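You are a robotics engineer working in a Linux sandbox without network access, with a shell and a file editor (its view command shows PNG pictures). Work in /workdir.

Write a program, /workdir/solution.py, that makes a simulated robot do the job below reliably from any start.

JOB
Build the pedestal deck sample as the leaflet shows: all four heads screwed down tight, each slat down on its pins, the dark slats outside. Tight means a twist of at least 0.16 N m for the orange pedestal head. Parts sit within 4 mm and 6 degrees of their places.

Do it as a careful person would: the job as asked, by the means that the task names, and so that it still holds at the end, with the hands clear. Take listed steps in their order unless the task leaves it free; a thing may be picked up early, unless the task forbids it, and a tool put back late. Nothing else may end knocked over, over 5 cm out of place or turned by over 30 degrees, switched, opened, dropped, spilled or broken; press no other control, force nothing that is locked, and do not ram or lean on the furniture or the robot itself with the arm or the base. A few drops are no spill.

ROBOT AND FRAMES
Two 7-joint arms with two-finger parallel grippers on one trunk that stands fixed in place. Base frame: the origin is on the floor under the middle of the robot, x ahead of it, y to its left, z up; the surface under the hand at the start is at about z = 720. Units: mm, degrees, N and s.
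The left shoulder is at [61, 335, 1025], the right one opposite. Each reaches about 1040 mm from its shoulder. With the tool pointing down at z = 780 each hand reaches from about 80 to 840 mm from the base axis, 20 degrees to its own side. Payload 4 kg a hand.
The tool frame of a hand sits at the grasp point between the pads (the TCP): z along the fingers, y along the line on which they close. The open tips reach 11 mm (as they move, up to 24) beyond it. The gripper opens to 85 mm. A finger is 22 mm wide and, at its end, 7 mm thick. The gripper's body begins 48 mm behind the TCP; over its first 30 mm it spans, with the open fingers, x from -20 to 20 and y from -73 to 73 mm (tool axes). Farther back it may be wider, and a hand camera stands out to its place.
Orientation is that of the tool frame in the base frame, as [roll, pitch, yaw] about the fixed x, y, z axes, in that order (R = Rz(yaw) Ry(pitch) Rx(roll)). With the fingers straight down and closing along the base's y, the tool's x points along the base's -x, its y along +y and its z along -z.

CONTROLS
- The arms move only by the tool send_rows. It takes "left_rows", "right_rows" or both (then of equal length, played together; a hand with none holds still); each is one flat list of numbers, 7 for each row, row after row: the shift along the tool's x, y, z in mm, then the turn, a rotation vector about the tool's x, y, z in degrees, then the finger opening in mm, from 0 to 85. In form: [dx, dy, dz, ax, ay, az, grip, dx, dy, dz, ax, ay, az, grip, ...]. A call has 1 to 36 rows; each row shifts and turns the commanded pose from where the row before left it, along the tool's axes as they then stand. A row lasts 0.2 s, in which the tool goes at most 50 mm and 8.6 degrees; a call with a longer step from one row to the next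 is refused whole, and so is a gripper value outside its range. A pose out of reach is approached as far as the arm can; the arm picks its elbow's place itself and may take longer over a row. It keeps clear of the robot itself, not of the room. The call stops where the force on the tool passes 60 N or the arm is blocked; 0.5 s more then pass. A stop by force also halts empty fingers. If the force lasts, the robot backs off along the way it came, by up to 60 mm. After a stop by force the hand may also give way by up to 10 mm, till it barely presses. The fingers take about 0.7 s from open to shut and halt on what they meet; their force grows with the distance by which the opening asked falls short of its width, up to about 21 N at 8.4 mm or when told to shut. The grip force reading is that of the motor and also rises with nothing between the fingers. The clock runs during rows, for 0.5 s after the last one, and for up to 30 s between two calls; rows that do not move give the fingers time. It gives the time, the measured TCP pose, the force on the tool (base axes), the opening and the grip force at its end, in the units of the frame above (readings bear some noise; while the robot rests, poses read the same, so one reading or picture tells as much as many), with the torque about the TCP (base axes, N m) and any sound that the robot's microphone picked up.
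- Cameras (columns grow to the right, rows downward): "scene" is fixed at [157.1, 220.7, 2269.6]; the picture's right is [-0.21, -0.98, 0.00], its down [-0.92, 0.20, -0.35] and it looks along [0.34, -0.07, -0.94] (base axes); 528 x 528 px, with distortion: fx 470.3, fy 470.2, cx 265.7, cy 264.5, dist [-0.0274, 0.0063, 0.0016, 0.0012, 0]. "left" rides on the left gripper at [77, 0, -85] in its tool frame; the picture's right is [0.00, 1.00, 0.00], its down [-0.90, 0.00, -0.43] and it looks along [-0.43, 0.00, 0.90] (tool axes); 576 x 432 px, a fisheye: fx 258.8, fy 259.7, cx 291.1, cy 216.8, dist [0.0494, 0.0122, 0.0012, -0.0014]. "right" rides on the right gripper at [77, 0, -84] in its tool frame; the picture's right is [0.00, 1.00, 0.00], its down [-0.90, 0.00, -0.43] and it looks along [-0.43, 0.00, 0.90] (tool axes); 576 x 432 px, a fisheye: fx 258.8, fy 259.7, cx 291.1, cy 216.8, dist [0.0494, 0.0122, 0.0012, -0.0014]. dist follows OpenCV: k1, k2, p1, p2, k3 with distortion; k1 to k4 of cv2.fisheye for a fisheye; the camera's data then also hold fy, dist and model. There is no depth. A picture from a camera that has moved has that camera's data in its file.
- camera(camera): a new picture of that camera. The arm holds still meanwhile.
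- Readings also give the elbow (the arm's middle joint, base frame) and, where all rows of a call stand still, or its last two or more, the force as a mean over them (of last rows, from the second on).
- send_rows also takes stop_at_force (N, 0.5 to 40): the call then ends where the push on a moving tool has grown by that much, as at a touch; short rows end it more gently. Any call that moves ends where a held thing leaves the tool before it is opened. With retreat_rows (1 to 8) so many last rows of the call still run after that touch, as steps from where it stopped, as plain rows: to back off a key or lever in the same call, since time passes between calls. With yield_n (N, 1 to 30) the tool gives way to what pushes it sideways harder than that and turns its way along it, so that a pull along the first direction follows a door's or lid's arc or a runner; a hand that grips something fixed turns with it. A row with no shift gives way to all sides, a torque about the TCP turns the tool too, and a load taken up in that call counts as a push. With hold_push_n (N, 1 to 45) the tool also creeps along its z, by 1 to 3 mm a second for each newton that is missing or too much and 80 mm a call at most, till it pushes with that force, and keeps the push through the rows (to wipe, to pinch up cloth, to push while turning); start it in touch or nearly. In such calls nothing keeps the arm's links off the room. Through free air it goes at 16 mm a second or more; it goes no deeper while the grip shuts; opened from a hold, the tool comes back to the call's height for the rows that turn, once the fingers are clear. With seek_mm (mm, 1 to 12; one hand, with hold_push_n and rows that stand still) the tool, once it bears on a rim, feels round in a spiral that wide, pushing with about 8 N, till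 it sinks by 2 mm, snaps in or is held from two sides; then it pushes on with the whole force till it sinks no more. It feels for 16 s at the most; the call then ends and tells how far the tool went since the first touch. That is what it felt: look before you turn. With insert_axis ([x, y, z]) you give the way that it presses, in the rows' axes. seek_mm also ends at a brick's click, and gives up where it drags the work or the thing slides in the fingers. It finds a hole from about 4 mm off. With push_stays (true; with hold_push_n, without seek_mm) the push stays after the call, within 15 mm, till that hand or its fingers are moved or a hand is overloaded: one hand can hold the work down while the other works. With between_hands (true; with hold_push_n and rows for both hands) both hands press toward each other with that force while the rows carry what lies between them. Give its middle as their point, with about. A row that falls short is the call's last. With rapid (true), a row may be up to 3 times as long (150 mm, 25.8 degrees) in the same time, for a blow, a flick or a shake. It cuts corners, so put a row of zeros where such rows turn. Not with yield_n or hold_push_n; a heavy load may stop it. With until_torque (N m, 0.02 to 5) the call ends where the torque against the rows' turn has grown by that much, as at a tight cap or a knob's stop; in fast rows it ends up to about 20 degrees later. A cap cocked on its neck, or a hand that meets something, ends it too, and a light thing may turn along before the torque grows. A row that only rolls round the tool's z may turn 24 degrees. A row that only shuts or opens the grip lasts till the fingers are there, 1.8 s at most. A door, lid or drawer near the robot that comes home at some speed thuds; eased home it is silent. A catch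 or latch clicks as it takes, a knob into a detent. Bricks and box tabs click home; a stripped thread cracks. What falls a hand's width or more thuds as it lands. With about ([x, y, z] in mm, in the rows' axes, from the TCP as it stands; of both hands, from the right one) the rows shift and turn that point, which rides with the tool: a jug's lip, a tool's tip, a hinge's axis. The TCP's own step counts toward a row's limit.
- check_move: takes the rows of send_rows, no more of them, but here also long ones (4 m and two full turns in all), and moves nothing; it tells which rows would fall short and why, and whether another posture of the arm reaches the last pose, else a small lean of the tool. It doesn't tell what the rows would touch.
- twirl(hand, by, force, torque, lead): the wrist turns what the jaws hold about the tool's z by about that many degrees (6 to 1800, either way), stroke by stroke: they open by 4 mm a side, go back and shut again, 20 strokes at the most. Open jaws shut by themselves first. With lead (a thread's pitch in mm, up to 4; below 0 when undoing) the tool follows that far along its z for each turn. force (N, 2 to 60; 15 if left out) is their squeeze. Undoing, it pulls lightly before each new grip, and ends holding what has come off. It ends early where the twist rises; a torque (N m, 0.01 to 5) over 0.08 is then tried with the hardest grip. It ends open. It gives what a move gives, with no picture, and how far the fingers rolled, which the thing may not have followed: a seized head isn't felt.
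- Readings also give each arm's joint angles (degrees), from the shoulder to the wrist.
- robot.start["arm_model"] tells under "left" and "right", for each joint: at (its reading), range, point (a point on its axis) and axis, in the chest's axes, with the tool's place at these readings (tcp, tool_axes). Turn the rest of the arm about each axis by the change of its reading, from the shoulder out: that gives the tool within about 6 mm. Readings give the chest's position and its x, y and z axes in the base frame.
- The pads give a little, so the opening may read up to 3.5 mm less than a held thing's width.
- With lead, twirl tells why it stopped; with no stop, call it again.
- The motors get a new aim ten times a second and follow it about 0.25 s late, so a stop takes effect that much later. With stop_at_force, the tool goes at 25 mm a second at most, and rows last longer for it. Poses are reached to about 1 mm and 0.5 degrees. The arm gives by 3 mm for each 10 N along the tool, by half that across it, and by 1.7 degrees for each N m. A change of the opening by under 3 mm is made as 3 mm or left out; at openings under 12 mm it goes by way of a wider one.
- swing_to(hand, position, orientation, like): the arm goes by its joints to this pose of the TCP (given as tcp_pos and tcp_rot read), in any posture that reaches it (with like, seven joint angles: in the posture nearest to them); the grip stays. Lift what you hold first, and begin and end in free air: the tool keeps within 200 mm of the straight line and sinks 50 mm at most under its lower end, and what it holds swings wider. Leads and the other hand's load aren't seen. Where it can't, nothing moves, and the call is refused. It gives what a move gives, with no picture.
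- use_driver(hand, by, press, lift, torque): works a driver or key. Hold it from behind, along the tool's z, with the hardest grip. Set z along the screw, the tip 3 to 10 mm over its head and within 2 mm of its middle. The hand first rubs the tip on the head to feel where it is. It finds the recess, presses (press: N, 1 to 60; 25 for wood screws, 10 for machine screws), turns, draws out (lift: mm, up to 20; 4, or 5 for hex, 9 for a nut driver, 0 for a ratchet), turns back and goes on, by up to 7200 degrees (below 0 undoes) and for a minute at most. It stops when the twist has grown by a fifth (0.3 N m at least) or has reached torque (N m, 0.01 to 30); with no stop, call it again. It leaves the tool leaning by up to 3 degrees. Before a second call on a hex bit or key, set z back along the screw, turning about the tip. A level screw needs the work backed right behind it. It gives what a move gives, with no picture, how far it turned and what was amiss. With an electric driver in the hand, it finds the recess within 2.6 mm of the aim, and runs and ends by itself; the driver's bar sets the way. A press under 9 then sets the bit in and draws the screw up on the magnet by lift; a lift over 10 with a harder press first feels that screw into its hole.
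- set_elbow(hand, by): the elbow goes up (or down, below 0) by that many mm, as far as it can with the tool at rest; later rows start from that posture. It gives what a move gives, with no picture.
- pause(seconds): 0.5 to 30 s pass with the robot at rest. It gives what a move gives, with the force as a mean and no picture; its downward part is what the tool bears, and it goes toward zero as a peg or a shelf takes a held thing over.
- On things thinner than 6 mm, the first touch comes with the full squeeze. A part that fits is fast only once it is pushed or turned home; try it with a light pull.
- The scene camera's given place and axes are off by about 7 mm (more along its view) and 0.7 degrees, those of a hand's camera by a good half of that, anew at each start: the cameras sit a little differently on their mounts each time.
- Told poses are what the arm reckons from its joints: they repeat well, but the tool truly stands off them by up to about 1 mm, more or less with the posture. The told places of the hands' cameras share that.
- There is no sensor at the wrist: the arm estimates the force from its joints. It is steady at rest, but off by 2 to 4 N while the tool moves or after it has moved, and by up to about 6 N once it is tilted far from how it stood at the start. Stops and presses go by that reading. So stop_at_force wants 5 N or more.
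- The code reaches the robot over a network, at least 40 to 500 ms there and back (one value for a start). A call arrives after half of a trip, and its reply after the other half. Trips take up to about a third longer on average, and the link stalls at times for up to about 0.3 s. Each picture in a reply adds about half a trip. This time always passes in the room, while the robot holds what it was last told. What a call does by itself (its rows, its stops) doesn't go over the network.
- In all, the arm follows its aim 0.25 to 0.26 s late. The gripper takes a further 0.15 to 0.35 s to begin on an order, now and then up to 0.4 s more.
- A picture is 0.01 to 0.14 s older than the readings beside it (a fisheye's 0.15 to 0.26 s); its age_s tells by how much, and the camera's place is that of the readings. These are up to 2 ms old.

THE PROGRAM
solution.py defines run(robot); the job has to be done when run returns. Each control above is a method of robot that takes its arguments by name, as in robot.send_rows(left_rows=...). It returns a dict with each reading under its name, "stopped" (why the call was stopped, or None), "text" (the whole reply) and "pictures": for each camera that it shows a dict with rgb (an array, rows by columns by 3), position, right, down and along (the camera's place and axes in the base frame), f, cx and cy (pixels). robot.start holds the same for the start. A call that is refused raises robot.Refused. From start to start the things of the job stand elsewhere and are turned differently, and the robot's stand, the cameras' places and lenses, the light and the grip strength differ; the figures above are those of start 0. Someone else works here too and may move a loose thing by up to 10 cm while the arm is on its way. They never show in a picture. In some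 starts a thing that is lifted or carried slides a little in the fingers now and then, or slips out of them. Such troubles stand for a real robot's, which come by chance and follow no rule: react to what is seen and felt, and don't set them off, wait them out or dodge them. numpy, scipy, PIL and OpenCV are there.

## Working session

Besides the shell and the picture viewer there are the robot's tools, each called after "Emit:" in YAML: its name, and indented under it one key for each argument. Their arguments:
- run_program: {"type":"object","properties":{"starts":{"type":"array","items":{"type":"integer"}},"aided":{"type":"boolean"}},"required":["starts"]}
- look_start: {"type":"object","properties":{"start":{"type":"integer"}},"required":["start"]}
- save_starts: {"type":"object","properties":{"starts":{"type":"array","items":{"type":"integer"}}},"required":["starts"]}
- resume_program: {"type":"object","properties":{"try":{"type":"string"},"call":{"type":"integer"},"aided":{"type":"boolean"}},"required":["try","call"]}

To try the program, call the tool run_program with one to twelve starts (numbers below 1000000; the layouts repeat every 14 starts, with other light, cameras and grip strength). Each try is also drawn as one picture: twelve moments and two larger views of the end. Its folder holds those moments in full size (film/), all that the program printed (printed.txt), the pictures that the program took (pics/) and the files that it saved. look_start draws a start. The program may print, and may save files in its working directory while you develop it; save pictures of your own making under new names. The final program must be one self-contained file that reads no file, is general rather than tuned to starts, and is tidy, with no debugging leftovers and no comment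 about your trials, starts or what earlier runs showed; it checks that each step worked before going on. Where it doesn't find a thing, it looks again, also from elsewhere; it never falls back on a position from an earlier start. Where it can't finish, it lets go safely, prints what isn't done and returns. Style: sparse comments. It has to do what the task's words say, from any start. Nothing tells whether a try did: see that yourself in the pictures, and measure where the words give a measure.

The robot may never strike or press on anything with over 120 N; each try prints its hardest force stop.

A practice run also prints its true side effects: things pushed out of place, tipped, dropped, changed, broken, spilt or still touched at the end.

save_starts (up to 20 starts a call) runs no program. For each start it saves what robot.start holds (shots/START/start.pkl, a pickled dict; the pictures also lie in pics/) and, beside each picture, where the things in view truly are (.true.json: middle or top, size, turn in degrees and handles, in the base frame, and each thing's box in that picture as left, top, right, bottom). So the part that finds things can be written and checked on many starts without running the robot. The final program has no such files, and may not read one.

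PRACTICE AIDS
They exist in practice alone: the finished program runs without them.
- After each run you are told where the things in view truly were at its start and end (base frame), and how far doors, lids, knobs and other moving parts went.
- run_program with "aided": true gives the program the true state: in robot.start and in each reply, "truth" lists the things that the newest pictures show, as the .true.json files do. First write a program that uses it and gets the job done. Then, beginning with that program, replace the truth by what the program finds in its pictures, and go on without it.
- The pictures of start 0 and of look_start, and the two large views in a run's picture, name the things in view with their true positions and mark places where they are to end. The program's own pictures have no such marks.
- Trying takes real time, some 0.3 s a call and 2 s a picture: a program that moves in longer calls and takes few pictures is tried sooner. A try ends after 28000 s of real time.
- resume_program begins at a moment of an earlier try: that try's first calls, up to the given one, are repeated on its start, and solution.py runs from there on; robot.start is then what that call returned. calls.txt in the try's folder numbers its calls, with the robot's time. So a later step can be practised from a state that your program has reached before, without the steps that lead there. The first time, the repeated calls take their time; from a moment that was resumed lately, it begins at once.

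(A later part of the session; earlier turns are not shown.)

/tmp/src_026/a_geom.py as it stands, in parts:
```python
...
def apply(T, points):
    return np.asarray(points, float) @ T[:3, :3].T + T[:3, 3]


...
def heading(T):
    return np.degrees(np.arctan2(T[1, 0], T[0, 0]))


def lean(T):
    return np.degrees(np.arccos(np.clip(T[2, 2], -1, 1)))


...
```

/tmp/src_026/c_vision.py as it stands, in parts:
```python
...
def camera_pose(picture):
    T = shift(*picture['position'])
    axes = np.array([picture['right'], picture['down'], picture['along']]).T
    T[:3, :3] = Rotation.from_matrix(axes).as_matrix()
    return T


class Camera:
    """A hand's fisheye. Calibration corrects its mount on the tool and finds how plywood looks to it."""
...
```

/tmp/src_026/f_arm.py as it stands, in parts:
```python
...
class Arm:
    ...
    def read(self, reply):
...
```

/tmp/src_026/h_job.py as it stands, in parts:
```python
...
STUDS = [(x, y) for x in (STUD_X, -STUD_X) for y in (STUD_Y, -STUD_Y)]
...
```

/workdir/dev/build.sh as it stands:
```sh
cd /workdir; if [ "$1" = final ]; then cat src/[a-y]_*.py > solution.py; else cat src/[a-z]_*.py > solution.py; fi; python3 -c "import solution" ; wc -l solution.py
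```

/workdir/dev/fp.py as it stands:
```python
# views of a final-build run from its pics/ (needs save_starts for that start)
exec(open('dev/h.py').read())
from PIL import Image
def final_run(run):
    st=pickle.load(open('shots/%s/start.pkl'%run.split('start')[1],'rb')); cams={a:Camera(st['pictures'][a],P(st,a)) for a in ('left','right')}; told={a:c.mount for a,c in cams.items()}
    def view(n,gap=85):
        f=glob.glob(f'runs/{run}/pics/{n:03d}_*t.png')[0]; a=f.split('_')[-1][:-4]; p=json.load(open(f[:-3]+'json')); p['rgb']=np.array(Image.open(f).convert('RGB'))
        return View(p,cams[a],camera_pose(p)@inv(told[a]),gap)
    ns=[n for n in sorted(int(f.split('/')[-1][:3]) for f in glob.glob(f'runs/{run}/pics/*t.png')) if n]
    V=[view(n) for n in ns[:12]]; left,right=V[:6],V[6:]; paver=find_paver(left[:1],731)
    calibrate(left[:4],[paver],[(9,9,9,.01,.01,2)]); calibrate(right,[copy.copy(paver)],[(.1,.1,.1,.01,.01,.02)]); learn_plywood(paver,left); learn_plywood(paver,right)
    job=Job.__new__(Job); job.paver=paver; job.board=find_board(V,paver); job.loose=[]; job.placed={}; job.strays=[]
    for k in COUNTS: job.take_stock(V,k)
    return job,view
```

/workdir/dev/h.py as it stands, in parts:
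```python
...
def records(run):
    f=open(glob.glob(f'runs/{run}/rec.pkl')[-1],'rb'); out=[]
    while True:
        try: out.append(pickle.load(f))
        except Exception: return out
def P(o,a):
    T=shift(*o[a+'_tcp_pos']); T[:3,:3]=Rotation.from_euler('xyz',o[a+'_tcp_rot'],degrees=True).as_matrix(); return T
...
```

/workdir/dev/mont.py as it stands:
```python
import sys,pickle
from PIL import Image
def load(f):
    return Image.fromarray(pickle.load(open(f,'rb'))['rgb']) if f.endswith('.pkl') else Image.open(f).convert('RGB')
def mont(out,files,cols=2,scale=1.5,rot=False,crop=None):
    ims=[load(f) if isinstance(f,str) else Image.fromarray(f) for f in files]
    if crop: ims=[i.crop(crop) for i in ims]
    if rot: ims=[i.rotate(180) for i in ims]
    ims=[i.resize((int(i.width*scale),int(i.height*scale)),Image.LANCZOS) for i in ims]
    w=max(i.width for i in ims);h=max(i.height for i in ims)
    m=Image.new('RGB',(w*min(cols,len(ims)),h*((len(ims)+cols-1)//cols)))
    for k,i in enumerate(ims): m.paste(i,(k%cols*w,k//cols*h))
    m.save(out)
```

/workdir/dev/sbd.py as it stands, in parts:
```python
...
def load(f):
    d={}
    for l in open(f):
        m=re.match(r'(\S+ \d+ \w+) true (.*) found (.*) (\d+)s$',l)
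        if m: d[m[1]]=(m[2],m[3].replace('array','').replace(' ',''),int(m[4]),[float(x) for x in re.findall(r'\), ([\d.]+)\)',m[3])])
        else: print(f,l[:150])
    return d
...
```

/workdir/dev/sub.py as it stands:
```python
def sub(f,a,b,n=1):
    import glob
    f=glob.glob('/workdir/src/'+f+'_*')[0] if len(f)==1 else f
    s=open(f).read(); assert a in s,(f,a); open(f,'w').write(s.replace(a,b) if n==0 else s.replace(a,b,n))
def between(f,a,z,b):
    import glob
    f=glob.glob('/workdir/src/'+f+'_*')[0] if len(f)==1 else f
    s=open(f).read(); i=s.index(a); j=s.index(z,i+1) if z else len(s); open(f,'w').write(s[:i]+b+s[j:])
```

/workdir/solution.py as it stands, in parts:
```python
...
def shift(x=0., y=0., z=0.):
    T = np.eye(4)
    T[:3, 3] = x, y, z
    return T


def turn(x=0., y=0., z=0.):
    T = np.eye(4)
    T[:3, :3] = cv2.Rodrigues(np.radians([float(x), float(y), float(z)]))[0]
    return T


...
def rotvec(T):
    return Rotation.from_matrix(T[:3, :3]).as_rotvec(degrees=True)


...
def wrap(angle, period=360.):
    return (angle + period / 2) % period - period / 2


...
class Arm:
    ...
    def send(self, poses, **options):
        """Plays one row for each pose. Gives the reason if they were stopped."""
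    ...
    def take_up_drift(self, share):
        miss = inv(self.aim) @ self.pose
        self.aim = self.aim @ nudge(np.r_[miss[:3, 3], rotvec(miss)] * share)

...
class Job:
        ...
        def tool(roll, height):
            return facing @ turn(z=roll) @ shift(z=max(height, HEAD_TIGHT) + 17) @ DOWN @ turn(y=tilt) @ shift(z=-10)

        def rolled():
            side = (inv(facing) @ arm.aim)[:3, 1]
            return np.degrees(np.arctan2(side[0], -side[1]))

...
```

View /workdir/start0/pics/000_left.png

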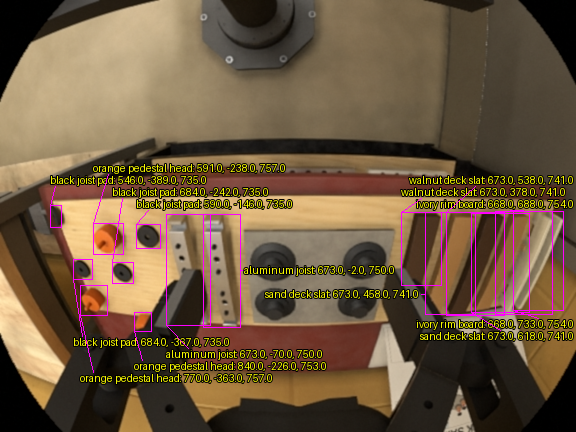

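```bash
cd /workdir; export OMP_NUM_THREADS=1 OPENBLAS_NUM_THREADS=1; cat > /tmp/sh.py <<'E'
exec(open('dev/h.py').read())
import re
# per head step: true head position at first and last picture, tool pose errors and forces at stroke ends
for run in sys.argv[1:]:
    rec=records(run); L=open(f'runs/{run}/dbg.txt').read()
    st=[int(m) for m in re.findall(r'#(\d+) t\d+ STEP',L)][:5]
    for i,(a,b) in enumerate(zip(st,st[1:])):
        S=[n for n in range(a+1,b+1) if 'until_torque' in rec[n][1]]
        if not S: continue
        cam=next(n for n in range(S[-1],b+1) if rec[n][0]=='camera')
        g=lambda n:apply(P(rec[n][2],'left'),(0,0,10))
        h=min((t['centre'] for t in rec[cam][2]['truth'] if t['name'][:3]=='ora'),key=lambda c:np.linalg.norm(c-g(S[-1])))
        nom=np.array([688+50*(int(run.split('start')[1])%14==1),182.5])+STUDS[i]
        print(run[4:],i,'tilt %2.0f'%(180-lean(P(rec[S[0]][2],'left'))),'n',len(S),'moved',h[:2]-nom,'grip at',(np.mean([g(n-1) for n in S[:4]],0)[:2]-nom).round(1),'end at',(np.mean([g(n) for n in S[:4]],0)[:2]-nom).round(1),'F0',np.mean([rec[n-1][2]['left_wrist_force'] for n in S[:4]],0).round(0),'F1',np.mean([rec[n][2]['left_wrist_force'] for n in S[:4]],0).round(0))
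E
python3 /tmp/sh.py 025_start70 025_start73 021_start71 021_start72 021_start74 021_start75 021_start76 021_start79 021_start83 017_start43 | sed -E 's/ +/ /g; s/\[ /[/g; s/ \]/]/g'
```

```text
start70 0 tilt 0 n 11 moved [0. 0.5] grip at [0.3 -0.2] end at [0.3 0.3] F0 [-1. -0. 0.] F1 [-0. 1. 2.]
start70 1 tilt 0 n 9 moved [0. 0.5] grip at [0.2 0.7] end at [-0. -0.1] F0 [-0. -0. 1.] F1 [-2. -1. 2.]
start70 2 tilt 0 n 9 moved [0. 0.5] grip at [-0.1 0.4] end at [-0.1 0.2] F0 [-2. 1. 2.] F1 [-1. 0. 3.]
start70 3 tilt 0 n 10 moved [0. 0.5] grip at [0. -0.1] end at [0.1 0.3] F0 [-3. 0. 3.] F1 [-2. 0. 4.]
start73 0 tilt 0 n 8 moved [0. 0.5] grip at [0.6 -0.1] end at [0.9 1.3] F0 [0. -1. -0.] F1 [-0. 0. 1.]
start73 1 tilt 2 n 10 moved [0. 0.5] grip at [1.5 1.4] end at [1. -0.1] F0 [-2. 1. 1.] F1 [-3. -1. 2.]
start73 2 tilt 0 n 9 moved [1. 0.5] grip at [0.9 -0.7] end at [1.7 1.5] F0 [-1. -1. 1.] F1 [-2. 1. 2.]
start73 3 tilt 0 n 9 moved [2. -0.5] grip at [0.7 -1.2] end at [2.4 2.2] F0 [-2. -1. 1.] F1 [-2. 3. 2.]
start71 0 tilt 6 n 12 moved [0. 0.5] grip at [0.2 0.9] end at [0.2 0.3] F0 [-4. 3. -1.] F1 [-5. 2. 1.]
start71 1 tilt 20 n 12 moved [1. 0.5] grip at [0.2 0.4] end at [0.3 0.9] F0 [-6. 3. -0.] F1 [-4. 5. -1.]
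start71 2 tilt 0 n 8 moved [0. -0.5] grip at [0.4 -0.6] end at [0.5 1.1] F0 [1. 1. -2.] F1 [-1. 4. -1.]
start71 3 tilt 0 n 8 moved [1. -0.5] grip at [0.6 -0.7] end at [1.3 0.8] F0 [-3. 3. -1.] F1 [-3. 5. -0.]
start72 0 tilt 0 n 9 moved [0. 0.5] grip at [0.4 0.6] end at [0.3 0.4] F0 [-0. -1. -0.] F1 [-2. -2. 1.]
start72 1 tilt 0 n 8 moved [0. 0.5] grip at [0.7 0.7] end at [0.2 -0.] F0 [1. -2. -1.] F1 [-2. -2. 2.]
start72 2 tilt 0 n 8 moved [0. 0.5] grip at [0.6 0.2] end at [0.5 0.7] F0 [0. -1. -1.] F1 [-1. -0. 0.]
start72 3 tilt 0 n 8 moved [1. 0.5] grip at [0.9 -0.5] end at [1.3 0.5] F0 [-0. -2. -0.] F1 [-1. 1. 1.]
start74 0 tilt 0 n 8 moved [0. 0.5] grip at [0.1 0.] end at [0.1 0.6] F0 [-1. 1. 1.] F1 [0. 2. 3.]
start74 1 tilt 0 n 9 moved [0. 0.5] grip at [0.4 0.7] end at [0.2 0.2] F0 [0. 1. 1.] F1 [1. 0. 3.]
start74 2 tilt 0 n 8 moved [0. 0.5] grip at [-0.1 0.] end at [-0.1 0.3] F0 [-0. 0. 1.] F1 [0. 1. 3.]
start74 3 tilt 0 n 8 moved [0. -0.5] grip at [0.3 -0.3] end at [0.6 0.3] F0 [-4. 1. 2.] F1 [-4. 3. 3.]
start75 0 tilt 0 n 8 moved [0. 0.5] grip at [0.4 0.3] end at [0.2 0.4] F0 [-0. 0. 0.] F1 [-1. 1. 2.]
start75 1 tilt 0 n 9 moved [0. 0.5] grip at [0.1 0.7] end at [-0. 0.2] F0 [-1. 1. -0.] F1 [0. 0. 2.]
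start75 2 tilt 0 n 8 moved [0. 0.5] grip at [-0.1 0.1] end at [0.1 0.5] F0 [-0. 1. 0.] F1 [-2. 2. 3.]
start75 3 tilt 0 n 8 moved [0. 0.5] grip at [-0.1 0.2] end at [0. 0.3] F0 [-2. 2. -1.] F1 [-0. 1. 2.]
start76 0 tilt 0 n 8 moved [0. 0.5] grip at [0.4 0.2] end at [0.5 0.] F0 [0. 0. 0.] F1 [-1. -1. 3.]
start76 1 tilt 0 n 8 moved [0. 0.5] grip at [0.8 0.6] end at [0.4 -0.6] F0 [-3. 0. 1.] F1 [-6. -2. 2.]
start76 2 tilt 0 n 8 moved [0. 0.5] grip at [0.6 -0.2] end at [0.6 0.5] F0 [-1. -1. 0.] F1 [1. 0. 1.]
start76 3 tilt 0 n 8 moved [0. 0.5] grip at [0.3 -0.4] end at [0.7 0.3] F0 [1. -0. -1.] F1 [2. 2. 0.]
start79 0 tilt 0 n 8 moved [0. 0.5] grip at [-0.3 0.5] end at [-0.4 0.8] F0 [4. 0. 0.] F1 [4. 1. 0.]
start79 1 tilt 0 n 8 moved [-1. 0.5] grip at [-0.6 0.6] end at [-0.9 0.2] F0 [0. 1. 0.] F1 [2. -1. 2.]
start79 2 tilt 0 n 9 moved [-1. 0.5] grip at [-0.9 0.1] end at [-0.8 0.2] F0 [1. 1. -0.] F1 [1. 1. 4.]
start79 3 tilt 0 n 9 moved [-1. 0.5] grip at [-0.8 0.3] end at [-0.8 0.2] F0 [0. 1. 1.] F1 [-1. 2. 3.]
start83 0 tilt 0 n 8 moved [0. 0.5] grip at [0.2 0.7] end at [0.2 0.6] F0 [-0. 0. -1.] F1 [-1. -0. 1.]
start83 1 tilt 0 n 9 moved [0. 0.5] grip at [0.4 0.3] end at [0.9 1.1] F0 [-1. -0. -1.] F1 [-2. 1. 1.]
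start83 2 tilt 0 n 8 moved [0. 0.5] grip at [0.1 1.] end at [0.1 0.3] F0 [-1. -0. -0.] F1 [-1. -2. 2.]
start83 3 tilt 0 n 8 moved [0. 0.5] grip at [0.7 0.8] end at [0.7 0.5] F0 [-2. 1. 0.] F1 [-2. 0. 2.]
start43 0 tilt 6 n 12 moved [-2. 1.5] grip at [0.5 0.9] end at [0.4 -0.3] F0 [-0. -0. -1.] F1 [2. -2. 1.]
start43 1 tilt 18 n 13 moved [-5. 2.5] grip at [0.3 2.5] end at [-0.2 1.4] F0 [1. 0. 0.] F1 [-0. -3. 2.]
start43 2 tilt 0 n 8 moved [-4. 2.5] grip at [-4.2 2.5] end at [-4.1 3.3] F0 [1. 1. 1.] F1 [0. 2. 3.]
start43 3 tilt 0 n 8 moved [-5. 2.5] grip at [-4.5 2.9] end at [-4.4 3.3] F0 [-1. 1. 1.] F1 [-2. 2. 3.]
```

```bash
cd /workdir; export OMP_NUM_THREADS=1 OPENBLAS_NUM_THREADS=1; cat > /tmp/sh2.py <<'E'
exec(open('dev/h.py').read())
import re
run=sys.argv[1]; i=int(sys.argv[2]); rec=records(run); L=open(f'runs/{run}/dbg.txt').read()
st=[int(m) for m in re.findall(r'#(\d+) t\d+ STEP',L)][:5]+[len(rec)-1]; a,b=st[i:i+2]
S=[n for n in range(a+1,b+1) if 'until_torque' in rec[n][1]]
nom=np.array([688+50*(int(run.split('start')[1])%14==1),182.5])+STUDS[i]
for n in range(S[0]-1,S[-1]+3):
    o=rec[n][2]; T=P(o,'left')
    if n in S or n>S[-3] or n+1 in S: print(n,'S' if n in S else ' ',(apply(T,(0,0,10))-np.r_[nom,731]).round(1),'%.0f'%heading(T),o['left_finger_gap'],np.round(o['left_wrist_force']),o['left_torque'][2],(o['stopped'] or '')[:18])
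E
python3 /tmp/sh2.py 017_start43 1 | sed -E 's/ +/ /g; s/\[ /[/g; s/ \]/]/g'
```

```text
102 [-0.1 2.2 54.2] 43 53.0 [0. 2. 0.] 0.0 
103 S [-0.1 1.7 52.8] -78 53.0 [-2. -3. 1.] 0.19 
106 [0.5 2.2 52.9] 43 53.4 [0. 1. 0.] 0.02 
107 S [-0.1 1.4 51.5] -77 53.4 [-2. -1. 1.] 0.08 
110 [0.2 2.6 52.3] 43 53.0 [2. -1. 1.] -0.08 
111 S [-0.2 1.6 50.9] -78 53.0 [2. -3. 1.] 0.1 
114 [0.5 2.8 50.9] 43 53.0 [2. -0. -1.] 0.03 
115 S [-0.2 0.8 49.7] -77 53.0 [0. -3. 4.] 0.13 
118 [0.5 3.2 49.5] 43 53.4 [3. 0. -0.] -0.01 
119 S [-0.4 0.4 48.1] -77 53.4 [1. -4. 0.] 0.12 
122 [0.9 3.9 48.7] 43 53.0 [8. -3. -1.] -0.01 
123 S [-0.5 -0.6 47.2] -77 53.0 [-2. -5. -1.] 0.15 
126 [1.9 5. 46.6] 43 53.0 [5. -2. -2.] 0.02 
127 S [-1.5 -0.4 45.2] -77 53.0 [-0. -8. 0.] 0.13 
130 [2.6 8.2 45.6] 43 53.4 [0. 1. -1.] -0.09 
131 S [-2.2 -3.4 44.] -78 53.4 [-2. -3. 2.] -0.02 
134 [0.4 6.9 44.9] 43 53.8 [-3. 3. 0.] -0.12 
135 S [1.8 3.5 44.3] 3 53.8 [2. -1. -1.] 0.14 
136 S [-1.8 -1.1 43.4] -78 53.8 [-8. -4. -0.] 0.13 
139 [2.5 8.7 44.3] 43 53.4 [1. 1. 1.] 0.0 
140 S [1.8 5. 44.] 19 53.4 [-2. 3. 1.] -0.23 stopped in row 8 (
141 [1.8 5. 43.9] 19 68.2 [-2. 3. -0.] -0.06 
142 [1.7 5. 44.1] 19 53.4 [-2. 3. -0.] -0.07 
143 S [1.5 4.8 44.1] 18 53.4 [-1. 4. 0.] -0.22 stopped in row 2 (
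144 [1.6 4.8 44.1] 18 67.9 [1. 2. -0.] -0.1 
145 [1.4 4.8 44.3] 18 53.4 [1. 2. -0.] -0.07 
146 S [0.4 4.3 44.4] 15 53.0 [-2. 2. 1.] -0.29 stopped in row 3 (
147 [1.6 4.2 44.2] 15 67.9 [-1. 1. -0.] -0.14 
148 [2.4 3.3 99.4] 16 67.9 [-0. 2. -1.] -0.13 
```

```bash
cd /workdir; export OMP_NUM_THREADS=1 OPENBLAS_NUM_THREADS=1; python3 - <<'E' | sed -E 's/ +/ /g; s/\[ /[/g; s/ \]/]/g'
exec(open('dev/h.py').read())
rec=records('017_start43'); nom=np.r_[790,97.5,731]
for n in (102,103,114,115,122,123,126,127,128,129,130,131,132,133,134):
    o=rec[n][2]; T=P(o,'left'); print(n,len(rec[n][1]['left_rows'])//7,'%.1f'%(o['clock']-rec[n-1][2]['clock']),(apply(T,(0,0,10))-nom).round(1),'%.1f %.1f'%(heading(T),180-lean(T)),np.round(o['left_joint angles']),np.round(o['left_elbow']))
print(rec[129][2]['text'][:300]); print(rec[0][2]['arm_model']['left']['range'])
E
```

```text
102 2 1.9 [-0.1 2.2 54.2] 42.6 17.9 [24. 77. 2. 19. 15. 78. -69.] [435. 165. 1121.]
103 17 4.3 [-0.1 1.7 52.8] -77.7 18.0 [6. 79. -39. 20. 23. 77. 62.] [471. 297. 1108.]
114 2 2.0 [0.5 2.8 50.9] 42.7 17.8 [24. 76. 3. 21. 14. 76. -69.] [434. 166. 1126.]
115 17 4.0 [-0.2 0.8 49.7] -77.3 18.2 [6. 80. -38. 19. 21. 77. 62.] [472. 295. 1104.]
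122 2 1.9 [0.9 3.9 48.7] 42.6 18.0 [25. 76. 4. 20. 13. 76. -69.] [434. 164. 1122.]
123 17 5.5 [-0.5 -0.6 47.2] -77.4 18.2 [6. 79. -37. 20. 20. 76. 62.] [471. 296. 1108.]
126 2 2.0 [1.9 5. 46.6] 42.7 18.1 [25. 76. 6. 22. 11. 74. -69.] [433. 163. 1126.]
127 17 4.0 [-1.5 -0.4 45.2] -77.2 18.5 [6. 79. -36. 20. 19. 76. 63.] [471. 296. 1108.]
128 2 1.7 [-1.6 -0.5 45.3] -77.2 18.4 [6. 79. -36. 20. 19. 76. 63.] [471. 296. 1107.]
129 17 4.0 [0.9 10.1 43.9] 42.7 18.2 [25. 76. 7. 23. 11. 74. -69.] [433. 164. 1126.]
130 2 2.0 [2.6 8.2 45.6] 42.6 18.3 [25. 76. 7. 22. 11. 74. -68.] [433. 163. 1126.]
131 17 4.0 [-2.2 -3.4 44.] -78.0 18.1 [6. 79. -35. 20. 18. 76. 63.] [471. 291. 1106.]
132 2 1.8 [-2.2 -3.5 43.9] -78.1 18.1 [6. 79. -35. 20. 18. 76. 63.] [471. 291. 1106.]
133 18 4.1 [1.1 6.1 44.2] 42.7 17.8 [25. 77. 7. 20. 10. 77. -68.] [435. 162. 1116.]
134 2 1.9 [0.4 6.9 44.9] 42.7 17.9 [25. 77. 7. 19. 10. 77. -68.] [435. 162. 1116.]
clock: 326.6
left_tcp_pos: [788.6, 105.5, 784.4]
left_tcp_rot: [-179.9, -18.2, 42.7]
left_wrist_force: [-0.3, 1.5, -2.6]
left_torque: [-0.04, -0.13, -0.08]
left_finger_gap: 67.5
left_gripper_force: 0.1
left_joint angles: [24.8, 76.0, 6.6, 22.8, 10.7, 74.3, -68.6]
left_elbow: [432.8, 163.8, 1126.0]
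r
[[-175.0, 175.0], [-126.0, 126.0], [-175.0, 175.0], [2.0, 145.0], [-175.0, 175.0], [-117.0, 117.0], [-175.0, 175.0]]
```

```bash
cd /workdir; export OMP_NUM_THREADS=1 OPENBLAS_NUM_THREADS=1; python3 - <<'E' | sed -E 's/ +/ /g; s/\[ /[/g; s/ \]/]/g'
exec(open('dev/h.py').read())
rec=records('017_start43'); nom=np.r_[790,97.5,731]; C=P(rec[102][2],'left')
for n in range(103,135):
    o=rec[n][2]; T=P(o,'left'); R=np.reshape(rec[n][1]['left_rows'],(-1,7))
    for r in R: C=C@shift(*r[:3])@turn(*r[3:6])
    if len(R)>2: print(n,(apply(T,(0,0,10))-nom).round(1),'cmd',(apply(C,(0,0,10))-nom).round(1),'miss',(inv(C)@T)[:3,3].round(1),rotvec(inv(C)@T).round(1),'row0',R[0,:6].round(1))
E
sed -n '/def screw/,/stalls = stalls/p' runs/017_start43/solution.py | grep -n "drift\|set_grip\|send"; grep -n -A4 "def take_up_drift" runs/017_start43/solution.py
```

```text
103 [-0.1 1.7 52.8] cmd [-0.1 2.2 52.9] miss [0.4 0.2 0.2] [0.2 0.1 0.4] row0 [-0. -0.4 0.1 -2.2 0. 6.7]
105 [0.4 2.4 52.7] cmd [-0.2 1.7 53.2] miss [0.7 -0.1 0.8] [-0.3 -0.1 -0.] row0 [0.5 0.3 -0.2 -0.1 -0. -0.]
107 [-0.1 1.4 51.5] cmd [-0.2 1.7 51.9] miss [0.2 -0.1 0.5] [-0.1 0. 0.] row0 [-0. -0.4 0.1 -2.2 -0. 6.7]
109 [0. 2.5 52.2] cmd [-0.6 1.4 52.6] miss [1.1 -0.4 0.7] [-0.1 -0.3 -0.2] row0 [0.5 0.4 -0.5 0.2 0.1 0.1]
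111 [-0.2 1.6 50.9] cmd [-0.6 1.4 51.2] miss [-0.2 -0.4 0.3] [0. 0.1 0.1] row0 [-0. -0.4 0.1 -2.2 -0. 6.7]
113 [-0.2 3.8 50.7] cmd [-0.5 1.7 51.2] miss [1.3 -1.4 1.] [-0.1 -0.1 -0.2] row0 [-0.3 -0.2 -0.1 0. 0.1 0.]
115 [-0.2 0.8 49.7] cmd [-0.5 1.7 49.9] miss [0.8 -0.1 0.5] [-0.3 0.2 -0.1] row0 [-0. -0.4 0.1 -2.2 -0. 6.7]
117 [0.3 3.9 49.] cmd [-0.5 0.6 50.2] miss [2.3 -2. 2.1] [-0.1 0. -0.2] row0 [1.2 0.3 0. -0. -0.2 -0.]
119 [-0.4 0.4 48.1] cmd [-0.5 0.6 48.9] miss [-0.2 -0. 0.8] [-0. 0.5 -0.] row0 [-0. -0.4 0.1 -2.2 -0. 6.7]
121 [0.1 5. 47.9] cmd [-0.3 1.6 49.] miss [2.2 -2.3 1.9] [-0.1 -0.4 -0.1] row0 [-0.8 -0.4 -0.3 0.1 -0.1 0.]
123 [-0.5 -0.6 47.2] cmd [-0.3 1.6 47.6] miss [1.8 0.7 1.1] [0. 0.6 -0.1] row0 [-0. -0.4 0.1 -2.2 -0. 6.7]
125 [0.3 7.1 45.7] cmd [0. 3.3 47.5] miss [2.1 -2.7 2.6] [-0.4 -0.1 -0.2] row0 [-1.5 -0.7 -0.4 -0. -0.1 -0.]
127 [-1.5 -0.4 45.2] cmd [0. 3.3 46.2] miss [2.7 2.3 1.9] [-0.2 1. -0.3] row0 [-0. -0.4 0.1 -2.2 -0. 6.7]
129 [0.9 10.1 43.9] cmd [0.9 4.9 46.3] miss [2.6 -4. 3.4] [-0.3 -0.3 -0.5] row0 [-1.2 -1.2 -0.5 0.2 -0.2 0.1]
131 [-2.2 -3.4 44.] cmd [-0. -3.2 46.5] miss [-1.1 2.1 2.3] [-0.2 0.6 0.1] row0 [-5.3 4.9 -3.4 -2.3 -0.2 6.7]
133 [1.1 6.1 44.2] cmd [1.3 0.2 46.7] miss [3. -4.5 3.7] [-0.1 -0.5 -0.4] row0 [-2.8 -2. -1.1 0. -0.1 0.]
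25:                arm.set_grip(68)
26:                arm.take_up_drift(.6)
27:                arm.send([tool(roll, height) for roll in np.r_[np.arange(rolled(), sweep, 8.), sweep, sweep]])
28:            arm.set_grip(0)
34:            stopped = arm.send(stroke, until_torque=STALL_TORQUE)
976:    def take_up_drift(self, share):
977-        miss = inv(self.aim) @ self.pose
978-        self.aim = self.aim @ nudge(np.r_[miss[:3, 3], rotvec(miss)] * share)
979-
980-    def feel(self, *goals, force=8., step=4.):
```

```bash
cd /workdir; export OMP_NUM_THREADS=1 OPENBLAS_NUM_THREADS=1; cat > /tmp/sh3.py <<'E'
exec(open('dev/h.py').read())
import re
out=[]
for d in sorted(glob.glob('runs/0[12][14567]_*/rec.pkl')):
    run=d.split('/')[1]; rec=records(run); L=open(f'runs/{run}/dbg.txt').read()
    st=[int(m) for m in re.findall(r'#(\d+) t\d+ STEP',L)][:5]
    for i,(a,b) in enumerate(zip(st,st[1:])):
        S=[n for n in range(a+1,b+1) if 'until_torque' in rec[n][1] and not rec[n][2].get('stopped') and len(rec[n][1]['left_rows'])>100 and len(rec[n-1][1]['left_rows'])==14]
        if len(S)<3: continue
        g=lambda n:apply(P(rec[n][2],'left'),(0,0,10))[:2]
        out.append((run[4:],i,round(180-lean(P(rec[S[0]][2],'left'))),round(rec[S[0]-1][2]['clock']-rec[S[0]-2][2]['clock'],1),[round(float(np.linalg.norm(g(n)-g(n-1))),1) for n in S]))
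pickle.dump(out,open('/tmp/sh3.pkl','wb'))
out.sort(key=lambda r:-max(r[4]))
for r in out[:14]: print(*r)
print(len(out),np.percentile([max(r[4]) for r in out],[25,50,75,90]))
for r in out:
    if r[2]>10: print('tilted',*r)
E
python3 /tmp/sh3.py
```

```text
start80 2 0 2.1 [2.6, 4.3, 7.6, 9.6, 13.8]
start66 2 0 2.1 [2.3, 3.9, 6.6, 8.6, 13.0]
start43 1 18 1.9 [0.5, 1.0, 1.1, 2.1, 2.9, 4.7, 6.4, 12.6]
start73 3 0 2.5 [1.9, 2.7, 4.3, 6.5, 10.8, 12.0]
start65 2 0 2.4 [1.9, 3.1, 4.9, 7.4, 9.8]
start32 1 0 2.1 [1.2, 2.4, 4.0, 5.9, 8.5]
start73 1 2 2.4 [0.4, 1.5, 1.4, 3.0, 4.4, 6.9]
start82 1 0 1.9 [2.2, 3.5, 6.8, 3.3]
start77 1 0 2.1 [1.1, 1.5, 3.2, 4.2, 6.4]
start73 2 0 2.3 [2.2, 1.3, 2.1, 3.6, 6.4]
start33 1 0 2.2 [0.6, 1.1, 2.0, 4.2, 6.1]
start33 3 0 2.0 [0.7, 1.2, 2.8, 3.9, 6.0]
start73 1 0 2.3 [1.5, 2.3, 3.5, 5.2, 5.9]
start73 2 0 2.4 [1.3, 3.0, 4.1, 5.5, 5.9]
138 [1.   1.3  2.1  5.55]
tilted start43 1 18 1.9 [0.5, 1.0, 1.1, 2.1, 2.9, 4.7, 6.4, 12.6]
tilted start71 1 20 1.9 [0.7, 0.7, 0.7, 1.2, 1.4, 2.7, 4.3, 3.2]
```

```bash
cd /workdir; export OMP_NUM_THREADS=1 OPENBLAS_NUM_THREADS=1; cat > /tmp/sh4.py <<'E'
exec(open('dev/h.py').read())
import re
run=sys.argv[1]; i=int(sys.argv[2]); rec=records(run); L=open(f'runs/{run}/dbg.txt').read()
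st=[int(m) for m in re.findall(r'#(\d+) t\d+ STEP',L)][:5]+[len(rec)-1]; a,b=st[i:i+2]
S=[n for n in range(a+1,b+1) if 'until_torque' in rec[n][1]]
nom=np.r_[np.array([688+50*(int(run.split('start')[1])%14==1),182.5])+STUDS[i],731]; C=P(rec[S[0]-2][2],'left')
for n in range(S[0]-1,min(S[-1]+3,S[0]+int(sys.argv[3]))):
    o=rec[n][2]; T=P(o,'left'); R=np.reshape(rec[n][1]['left_rows'],(-1,7))
    for r in R: C=C@shift(*r[:3])@turn(*r[3:6])
    print(n,len(R),(T[:3,3]-nom).round(1),'miss',(T-C)[:3,3].round(1),'%.0f'%heading(T),round(o['left_finger_gap']),np.round(o['left_wrist_force']).astype(int),np.round(o['left_joint angles']).astype(int) if len(R)>2 else '','STOP' if o['stopped'] else '')
    if o['stopped']: C=T
E
python3 /tmp/sh4.py 021_start80 2 30 | sed -E 's/ +/ /g; s/\[ /[/g; s/ \]/]/g'
```

```text
175 2 [0.8 -1.6 64.2] miss [0. 0. 0.4] 94 54 [-1 0 2] 
176 29 [0.9 1. 61.8] miss [0.1 2.6 0.2] -106 54 [-4 3 3] [-12 57 -37 74 36 60 76] 
177 2 [0.9 1. 61.8] miss [0.1 2.6 0.2] -106 68 [-1 0 2] 
178 28 [1. -2.3 60.5] miss [0.3 0.4 -1.3] 94 68 [-1 -2 3] [13 52 13 76 -13 54 -91] 
179 2 [1.1 -2.5 62.] miss [0.4 0.2 0.2] 94 53 [-2 0 5] 
180 29 [1.4 1.7 59.6] miss [0.7 4.4 0.] -106 53 [-4 5 5] [-12 57 -36 75 36 59 76] 
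181 2 [1.3 1.7 59.6] miss [0.6 4.4 0.] -106 68 [-2 0 3] 
182 27 [0.5 -3.9 58.4] miss [0.1 0.2 -1.4] 94 68 [-1 0 2] [13 52 13 76 -13 54 -91] 
183 2 [1. -4. 58.7] miss [0.6 0.1 -1.1] 94 54 [-1 1 3] 
184 29 [2. 3.4 56.2] miss [1.6 7.5 -1.4] -106 54 [-2 9 2] [-12 58 -37 74 36 60 76] 
185 2 [1.9 3.4 56.2] miss [1.5 7.5 -1.4] -106 69 [-2 0 2] 
186 28 [-0.4 -6.4 56.6] miss [-0.1 0.2 -1.9] 94 69 [-1 -2 1] [13 52 13 76 -13 54 -91] 
187 2 [1.4 -6.1 57.5] miss [1.7 0.5 -1.] 94 54 [1 -1 2] 
188 29 [1.9 3.3 54.9] miss [2.2 9.9 -1.4] -106 54 [1 11 5] [-12 58 -36 74 36 60 76] 
189 2 [1.9 3.3 54.9] miss [2.2 9.9 -1.4] -106 68 [-2 0 3] 
190 27 [-0.8 -8.9 54.2] miss [0.2 0.2 -2.5] 93 68 [-1 -1 3] [13 52 12 76 -14 54 -90] 
191 2 [0.9 -9. 54.7] miss [1.9 0.1 -2.] 93 53 [1 -2 4] 
192 29 [2.4 4.4 52.4] miss [2. 5.3 -3.5] -106 53 [2 6 1] [-12 58 -36 75 36 59 76] 
193 2 [2.4 4.4 52.4] miss [2. 5.3 -3.5] -106 68 [-2 0 1] 
194 27 [0.2 -4.1 53.3] miss [0.7 -0.1 -3.1] 93 68 [0 0 3] [13 52 13 76 -13 54 -91] 
195 2 [1.1 -4. 53.6] miss [1.6 0. -2.8] 93 54 [4 0 4] 
196 36 [-1.2 -2.4 52.8] miss [-0.7 1.6 -2.7] 8 54 [-1 0 3] [2 52 -9 75 9 54 -20] STOP
197 2 [-1.2 -2.4 52.8] miss [0. 0. 0.] 8 68 [0 -1 3] 
198 2 [-1.2 -2.4 52.9] miss [0. 0. 0.1] 8 54 [0 -1 3] 
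199 33 [-0.6 -2.2 52.7] miss [-1.3 -1.4 0.3] 7 54 [2 0 2] [2 52 -9 75 9 53 -20] STOP
200 2 [-1. -2.1 52.5] miss [-0.4 0.1 -0.2] 8 68 [0 0 2] 
201 2 [-0.9 -2.3 52.8] miss [-0.3 -0.1 0.1] 8 54 [0 0 2] 
202 32 [0.6 -1.9 52.7] miss [-0.1 -1.1 0.3] 6 54 [2 -1 1] [1 53 -9 75 9 53 -18] STOP
203 2 [-0.8 -2.2 53.] miss [-1.4 -0.3 0.3] 6 68 [-1 0 2] 
204 4 [-2.1 -2.6 108.6] miss [-1.3 -0.3 0.6] 6 68 [-1 0 2] [1 48 -10 73 8 60 -18] 
```

```bash
cd /workdir; export OMP_NUM_THREADS=1 OPENBLAS_NUM_THREADS=1; python3 - <<'E'
exec(open('dev/sub.py').read())
sub('h',"""                arm.take_up_drift(.6)
                arm.send([tool(roll, height) for roll in np.r_[np.arange(rolled(), sweep, 8.), sweep, sweep]])
""","""                arm.send([tool(roll, height) for roll in np.r_[np.arange(rolled(), sweep, 8.), sweep, sweep]])
                arm.take_up_drift(.6)
                arm.send([tool(sweep, height)])
""")
E
sh dev/build.sh; echo "del STEPS[4:]" >> solution.py; grep -n swing_to runs/026_start114/calls.txt; ls runs/026_start114/film
```

```text
2062 solution.py
470:470 1186.2 s swing_to
00_0s.png
01_38s.png
02_96s.png
03_148s.png
04_216s.png
05_345s.png
06_481s.png
07_736s.png
08_862s.png
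09_1011s.png
10_1262s.png
11_1452s.png
```

Emit:
run_program:
  starts: [80,43,117]
  aided: true

```text
start 80: the program ran to its end; ended at 664 s after 269 calls; force stops 0; side effects: none; picture: runs/028_start80/film.png
truly, at the start (base frame, mm): black joist pad middle [539.0, -266.0, 735.0], turned 177.0 degrees; black joist pad middle [690.0, -366.0, 735.0], turned -61.0 degrees; black joist pad middle [780.0, -332.0, 735.0], turned 111.0 degrees; black joist pad middle [825.0, -227.0, 735.0], turned -112.0 degrees; aluminum joist middle [673.0, -2.0, 750.0], turned -90.0 degrees; ivory rim board middle [668.0, 688.0, 754.0], turned 0.0 degrees; aluminum joist middle [673.0, -70.0, 750.0], turned -90.0 degrees; ivory rim board middle [668.0, 733.0, 754.0], turned 0.0 degrees; walnut deck slat middle [673.0, 378.0, 741.0], turned 0.0 degrees; sand deck slat middle [624.0, 471.0, 741.0], turned -2.0 degrees; sand deck slat middle [673.0, 618.0, 741.0], turned 0.0 degrees; walnut deck slat middle [673.0, 538.0, 741.0], turned 0.0 degrees; orange pedestal head middle [517.0, -182.0, 757.0], turned 69.0 degrees; orange pedestal head middle [694.0, -144.0, 757.0], turned 15.0 degrees; orange pedestal head middle [785.0, -127.0, 757.0], turned -93.0 degrees; orange pedestal head middle [579.0, -363.0, 757.0], turned 155.0 degrees
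truly, at the end (base frame, mm): black joist pad middle [539.0, -266.0, 735.0], turned 177.0 degrees; black joist pad middle [690.0, -366.0, 735.0], turned -61.0 degrees; black joist pad middle [780.0, -332.0, 735.0], turned 111.0 degrees; black joist pad middle [827.0, -227.0, 734.0], turned -111.0 degrees; aluminum joist middle [673.0, -2.0, 750.0], turned -90.0 degrees; ivory rim board middle [668.0, 688.0, 754.0], turned 0.0 degrees; aluminum joist middle [673.0, -70.0, 750.0], turned -90.0 degrees; ivory rim board middle [668.0, 733.0, 754.0], turned 0.0 degrees; walnut deck slat middle [673.0, 378.0, 741.0], turned 0.0 degrees; sand deck slat middle [624.0, 471.0, 741.0], turned -2.0 degrees; sand deck slat middle [673.0, 618.0, 741.0], turned 0.0 degrees; walnut deck slat middle [673.0, 538.0, 741.0], turned 0.0 degrees; orange pedestal head middle [740.0, 268.0, 782.0], turned 70.0 degrees; orange pedestal head middle [740.0, 98.0, 782.0], turned 15.0 degrees; orange pedestal head middle [636.0, 98.0, 782.0], turned -93.0 degrees; orange pedestal head middle [636.0, 268.0, 782.0], turned 157.0 degrees
The deck sample is built.
END clock 663.6 cpu 15

start 43: the program ran to its end; ended at 667 s after 273 calls; force stops 0; side effects: none; picture: runs/028_start43/film.png
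truly, at the start (base frame, mm): black joist pad middle [728.0, -315.0, 735.0], turned 145.0 degrees; black joist pad middle [770.0, -396.0, 732.0], turned 159.0 degrees; black joist pad middle [831.0, -278.0, 735.0], turned -157.0 degrees; black joist pad middle [590.0, -384.0, 735.0], turned 66.0 degrees; aluminum joist middle [739.0, -18.0, 750.0], turned -92.0 degrees; ivory rim board middle [718.0, 688.0, 754.0], turned 0.0 degrees; aluminum joist middle [723.0, -70.0, 750.0], turned -90.0 degrees; ivory rim board middle [718.0, 733.0, 754.0], turned 0.0 degrees; walnut deck slat middle [676.0, 386.0, 741.0], turned 0.0 degrees; sand deck slat middle [723.0, 458.0, 741.0], turned 0.0 degrees; sand deck slat middle [723.0, 618.0, 741.0], turned 0.0 degrees; walnut deck slat middle [723.0, 538.0, 741.0], turned 0.0 degrees; orange pedestal head middle [549.0, 8.0, 754.0], turned -51.0 degrees; orange pedestal head middle [583.0, -177.0, 757.0], turned 158.0 degrees; orange pedestal head middle [552.0, 100.0, 755.0], turned 175.0 degrees; orange pedestal head middle [678.0, -208.0, 757.0], turned 5.0 degrees
truly, at the end (base frame, mm): black joist pad middle [728.0, -315.0, 735.0], turned 145.0 degrees; black joist pad middle [770.0, -397.0, 732.0], turned 159.0 degrees; black joist pad middle [831.0, -278.0, 735.0], turned -157.0 degrees; black joist pad middle [590.0, -384.0, 735.0], turned 66.0 degrees; aluminum joist middle [739.0, -18.0, 750.0], turned -92.0 degrees; ivory rim board middle [718.0, 688.0, 754.0], turned 0.0 degrees; aluminum joist middle [723.0, -70.0, 750.0], turned -90.0 degrees; ivory rim board middle [718.0, 733.0, 754.0], turned 0.0 degrees; walnut deck slat middle [676.0, 386.0, 741.0], turned 0.0 degrees; sand deck slat middle [723.0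, 458.0, 741.0], turned 0.0 degrees; sand deck slat middle [723.0, 618.0, 741.0], turned 0.0 degrees; walnut deck slat middle [723.0, 538.0, 741.0], turned 0.0 degrees; orange pedestal head middle [789.0, 95.0, 782.0], turned 57.0 degrees; orange pedestal head middle [792.0, 265.0, 782.0], turned 160.0 degrees; orange pedestal head middle [688.0, 267.0, 782.0], turned 179.0 degrees; orange pedestal head middle [685.0, 97.0, 782.0], turned 6.0 degrees
The deck sample is built.
END clock 666.8 cpu 27

start 117: the program ran to its end; ended at 807 s after 272 calls; force stops 0; side effects: none; picture: runs/028_start117/film.png
truly, at the start (base frame, mm): black joist pad middle [529.0, -293.0, 735.0], turned 171.0 degrees; black joist pad middle [646.0, -370.0, 735.0], turned -177.0 degrees; black joist pad middle [551.0, -185.0, 735.0], turned -158.0 degrees; black joist pad middle [736.0, -247.0, 735.0], turned -91.0 degrees; aluminum joist middle [724.0, -2.0, 750.0], turned 89.0 degrees; ivory rim board middle [668.0, 688.0, 754.0], turned 0.0 degrees; aluminum joist middle [673.0, -70.0, 750.0], turned -90.0 degrees; ivory rim board middle [668.0, 733.0, 754.0], turned 0.0 degrees; walnut deck slat middle [622.0, 373.0, 741.0], turned -172.0 degrees; sand deck slat middle [673.0, 458.0, 741.0], turned 0.0 degrees; sand deck slat middle [673.0, 618.0, 741.0], turned 0.0 degrees; walnut deck slat middle [673.0, 538.0, 741.0], turned 0.0 degrees; orange pedestal head middle [841.0, -250.0, 753.0], turned 13.0 degrees; orange pedestal head middle [692.0, -151.0, 757.0], turned -162.0 degrees; orange pedestal head middle [747.0, -366.0, 757.0], turned 109.0 degrees; orange pedestal head middle [668.0, -242.0, 757.0], turned 180.0 degrees
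truly, at the end (base frame, mm): black joist pad middle [529.0, -293.0, 735.0], turned 171.0 degrees; black joist pad middle [646.0, -370.0, 735.0], turned -177.0 degrees; black joist pad middle [551.0, -185.0, 735.0], turned -158.0 degrees; black joist pad middle [736.0, -247.0, 735.0], turned -91.0 degrees; aluminum joist middle [724.0, -2.0, 750.0], turned 89.0 degrees; ivory rim board middle [668.0, 688.0, 754.0], turned 0.0 degrees; aluminum joist middle [673.0, -70.0, 750.0], turned -90.0 degrees; ivory rim board middle [668.0, 733.0, 754.0], turned 0.0 degrees; walnut deck slat middle [622.0, 373.0, 741.0], turned -172.0 degrees; sand deck slat middle [673.0, 458.0, 741.0], turned 0.0 degrees; sand deck slat middle [673.0, 618.0, 741.0], turned 0.0 degrees; walnut deck slat middle [673.0, 538.0, 741.0], turned 0.0 degrees; orange pedestal head middle [637.0, 98.0, 782.0], turned 31.0 degrees; orange pedestal head middle [741.0, 268.0, 782.0], turned -160.0 degrees; orange pedestal head middle [637.0, 268.0, 782.0], turned 106.0 degrees; orange pedestal head middle [741.0, 98.0, 782.0], turned -179.0 degrees
The deck sample is built.
END clock 806.5 cpu 19
```

```bash
cd /workdir; cp /tmp/solution_026.py solution.py; export OMP_NUM_THREADS=1 OPENBLAS_NUM_THREADS=1; sed "s#runs/0\[12\]\[14567\]_\*#runs/028_*#" /tmp/sh3.py > /tmp/sh5.py; python3 /tmp/sh5.py | head -13; python3 /tmp/sh.py 028_start43 | sed -E 's/ +/ /g; s/\[ /[/g; s/ \]/]/g'; python3 - <<'E'
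exec(open('dev/h.py').read())
import re
rec=records('028_start117')
for n,(m,k,o) in enumerate(rec):
    if m=='camera':
        h=[(t['centre'],t['yaw']) for t in o['truth'] if t['name'][:3]=='ora' and 785<t['centre'][2]<850 and t['centre'][1]>60]
        if h: print(n,h)
    if 'until_torque' in k and o['stopped']: print('  ',n,'%.0f'%wrap(heading(P(rec[n-1][2],'left'))-heading(P(o,'left'))),end='')
E
```

```text
start80 1 2 1.9 [2.1, 0.9, 1.9, 1.4, 1.4, 1.6]
start117 2 0 2.3 [0.5, 1.4, 0.5, 0.5, 0.4]
start80 2 0 1.8 [1.0, 1.3, 0.5, 0.4, 1.1]
start43 1 20 1.9 [0.3, 0.2, 0.4, 0.5, 1.2, 0.8, 0.5, 0.7]
start43 0 6 1.8 [0.6, 1.1, 0.3, 1.1, 0.8, 0.2, 0.4, 0.4]
start117 0 0 2.4 [1.0, 0.4, 0.2, 0.9]
start43 2 0 1.8 [0.4, 0.6, 0.9, 0.1, 0.8]
start80 0 0 2.0 [0.3, 0.3, 0.5, 0.1, 0.8]
start117 1 0 2.4 [0.6, 0.6, 0.3, 0.2, 0.5]
9 [0.9  1.1  1.3  1.54]
tilted start43 1 20 1.9 [0.3, 0.2, 0.4, 0.5, 1.2, 0.8, 0.5, 0.7]
start43 0 tilt 6 n 13 moved [1. -0.5] grip at [0.3 0.9] end at [0.3 0.1] F0 [-4. 2. 2.] F1 [-4. 1. 2.]
start43 1 tilt 20 n 11 moved [0. -1.5] grip at [0.4 -0.8] end at [0.6 -0.7] F0 [-1. 2. -1.] F1 [-2. 1. 1.]
start43 2 tilt 0 n 9 moved [2. -0.5] grip at [2.1 -0.1] end at [2. -0.4] F0 [1. 1. -0.] F1 [1. 1. 2.]
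34 [([741.0, 267.0, 827.0], -162.0)]
39 [([740.0, 268.0, 794.0], -162.0)]
   43 142   71 77   74 8   77 6   80 191 [([743.0, 97.0, 826.0], -180.0)]
96 [([740.0, 98.0, 794.0], -180.0)]
   125 81   128 1   131 3156 [([636.0, 267.0, 826.0], 109.0)]
161 [([637.0, 268.0, 794.0], 104.0)]
   190 69   193 12   196 1   199 2224 [([638.0, 98.0, 826.0], 28.0)]
229 [([637.0, 98.0, 794.0], 28.0)]
   258 69   261 11   264 3   267 3
```

```bash
cd /workdir; export OMP_NUM_THREADS=1 OPENBLAS_NUM_THREADS=1; sed -n 452,476p runs/026_start114/calls.txt | tr '\n' ';'; echo; python3 - <<'E'
exec(open('dev/fp.py').read())
st=pickle.load(open('shots/114/start.pkl','rb')); cam=Camera(st['pictures']['left'],P(st,'left')); ims=[]
for f in sorted(glob.glob('runs/026_start114/pics/4[5-8]*_left.png')):
    p=json.load(open(f[:-3]+'json')); T=camera_pose(p)@inv(cam.mount); n=int(f.split('/')[-1][:3])
    if 455<n<480: print(n,T[:3,3].round(),round(heading(T)),round(180-lean(T))); ims.append(np.array(Image.open(f).convert('RGB')))
mont('/tmp/m.png',ims[:6],3,.75)
E
```

```text
452 1123.5 s send_rows;453 1123.7 s camera;454 1125.5 s send_rows;455 1127.4 s send_rows;456 1131.6 s send_rows;457 1133.0 s send_rows;458 1134.5 s send_rows;459 1134.7 s camera;460 1139.1 s send_rows;461 1139.3 s camera;462 1142.2 s send_rows;463 1142.4 s camera;464 1145.8 s send_rows;465 1146.0 s camera;466 1149.4 s send_rows;467 1149.6 s camera;468 1178.5 s send_rows;469 1180.9 s send_rows;470 1186.2 s swing_to;471 1190.3 s send_rows;472 1190.5 s camera;473 1194.6 s send_rows;474 1194.8 s camera;475 1196.6 s send_rows;476 1198.3 s send_rows;
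460 [ 647. -142.  824.] 0 15
462 [ 644. -142.  760.] 0 15
466 [684. 269. 860.] 0 15
472 [683. 339. 882.] 0 15
474 [670. -69. 824.] 0 7
477 [670. -69. 759.] 0 7
```

View /tmp/m.png

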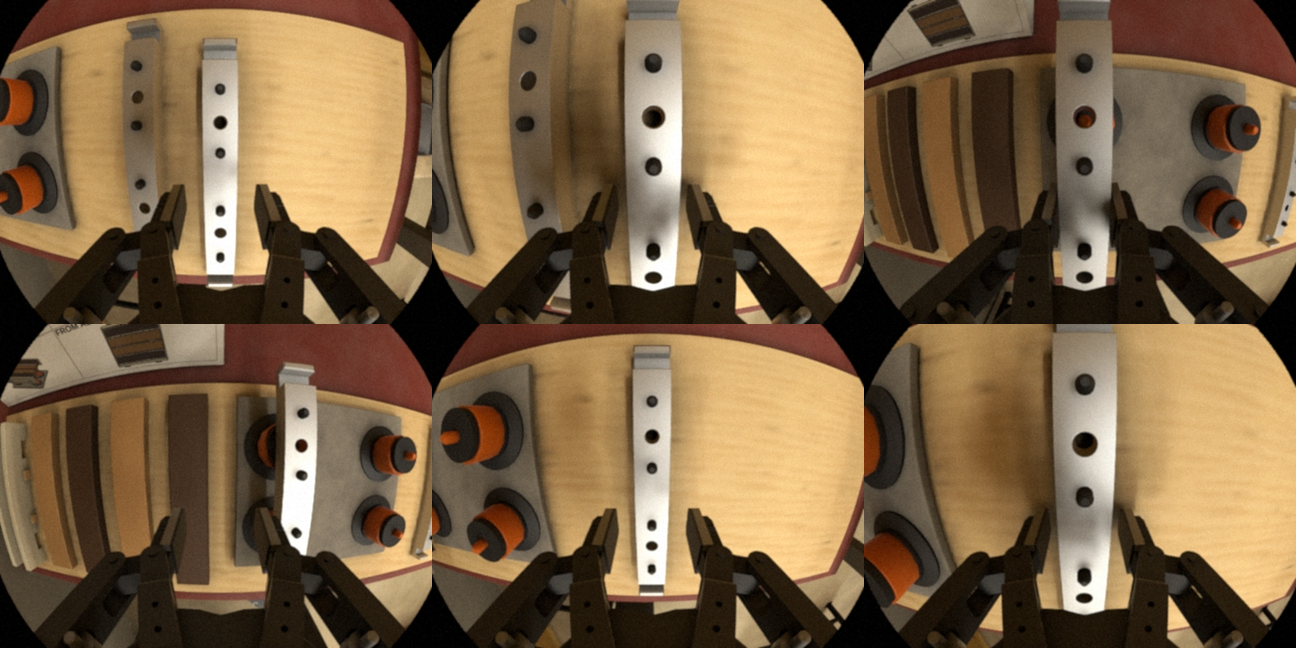

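```bash
cd /workdir; export OMP_NUM_THREADS=1 OPENBLAS_NUM_THREADS=1; python3 - <<'E'
exec(open('dev/fp.py').read())
st=pickle.load(open('shots/114/start.pkl','rb')); ims=[]
calls=[int(l.split()[0]) for l in open('runs/026_start114/calls.txt') if 'camera' in l]
F=[f for f in sorted(glob.glob('runs/026_start114/pics/*t.png')) if '000_' not in f]; print(len(calls),len(F))
for n,f in zip(calls,F):
    if 458<n<490:
        a=f.split('_')[-1][:-4]; cam=Camera(st['pictures'][a],P(st,a))
        p=json.load(open(f[:-3]+'json')); T=camera_pose(p)@inv(cam.mount)
        print(n,f[-13:],T[:3,3].round(),round(heading(T)),round(180-lean(T))); ims.append(np.array(Image.open(f).convert('RGB')))
mont('/tmp/m.png',ims[1:7],3,.75)
E
```

```text
137 137
459 /515_left.png [734. 184. 914.] -90 10
461 /517_left.png [691. 733. 843.] 0 7
463 /519_left.png [662. 691. 948.] -67 5
465 /521_left.png [647. 722. 949.] 34 5
467 /523_left.png [626. 701. 949.] 134 5
472 /529_left.png [614. 739. 847.] 0 4
474 /531_left.png [614. 735. 781.] 0 4
478 /535_left.png [570. -59. 811.] -60 1
484 /541_left.png [ 611. -131.  844.] -60 7
486 /543_left.png [ 613. -130.  780.] -60 7
```

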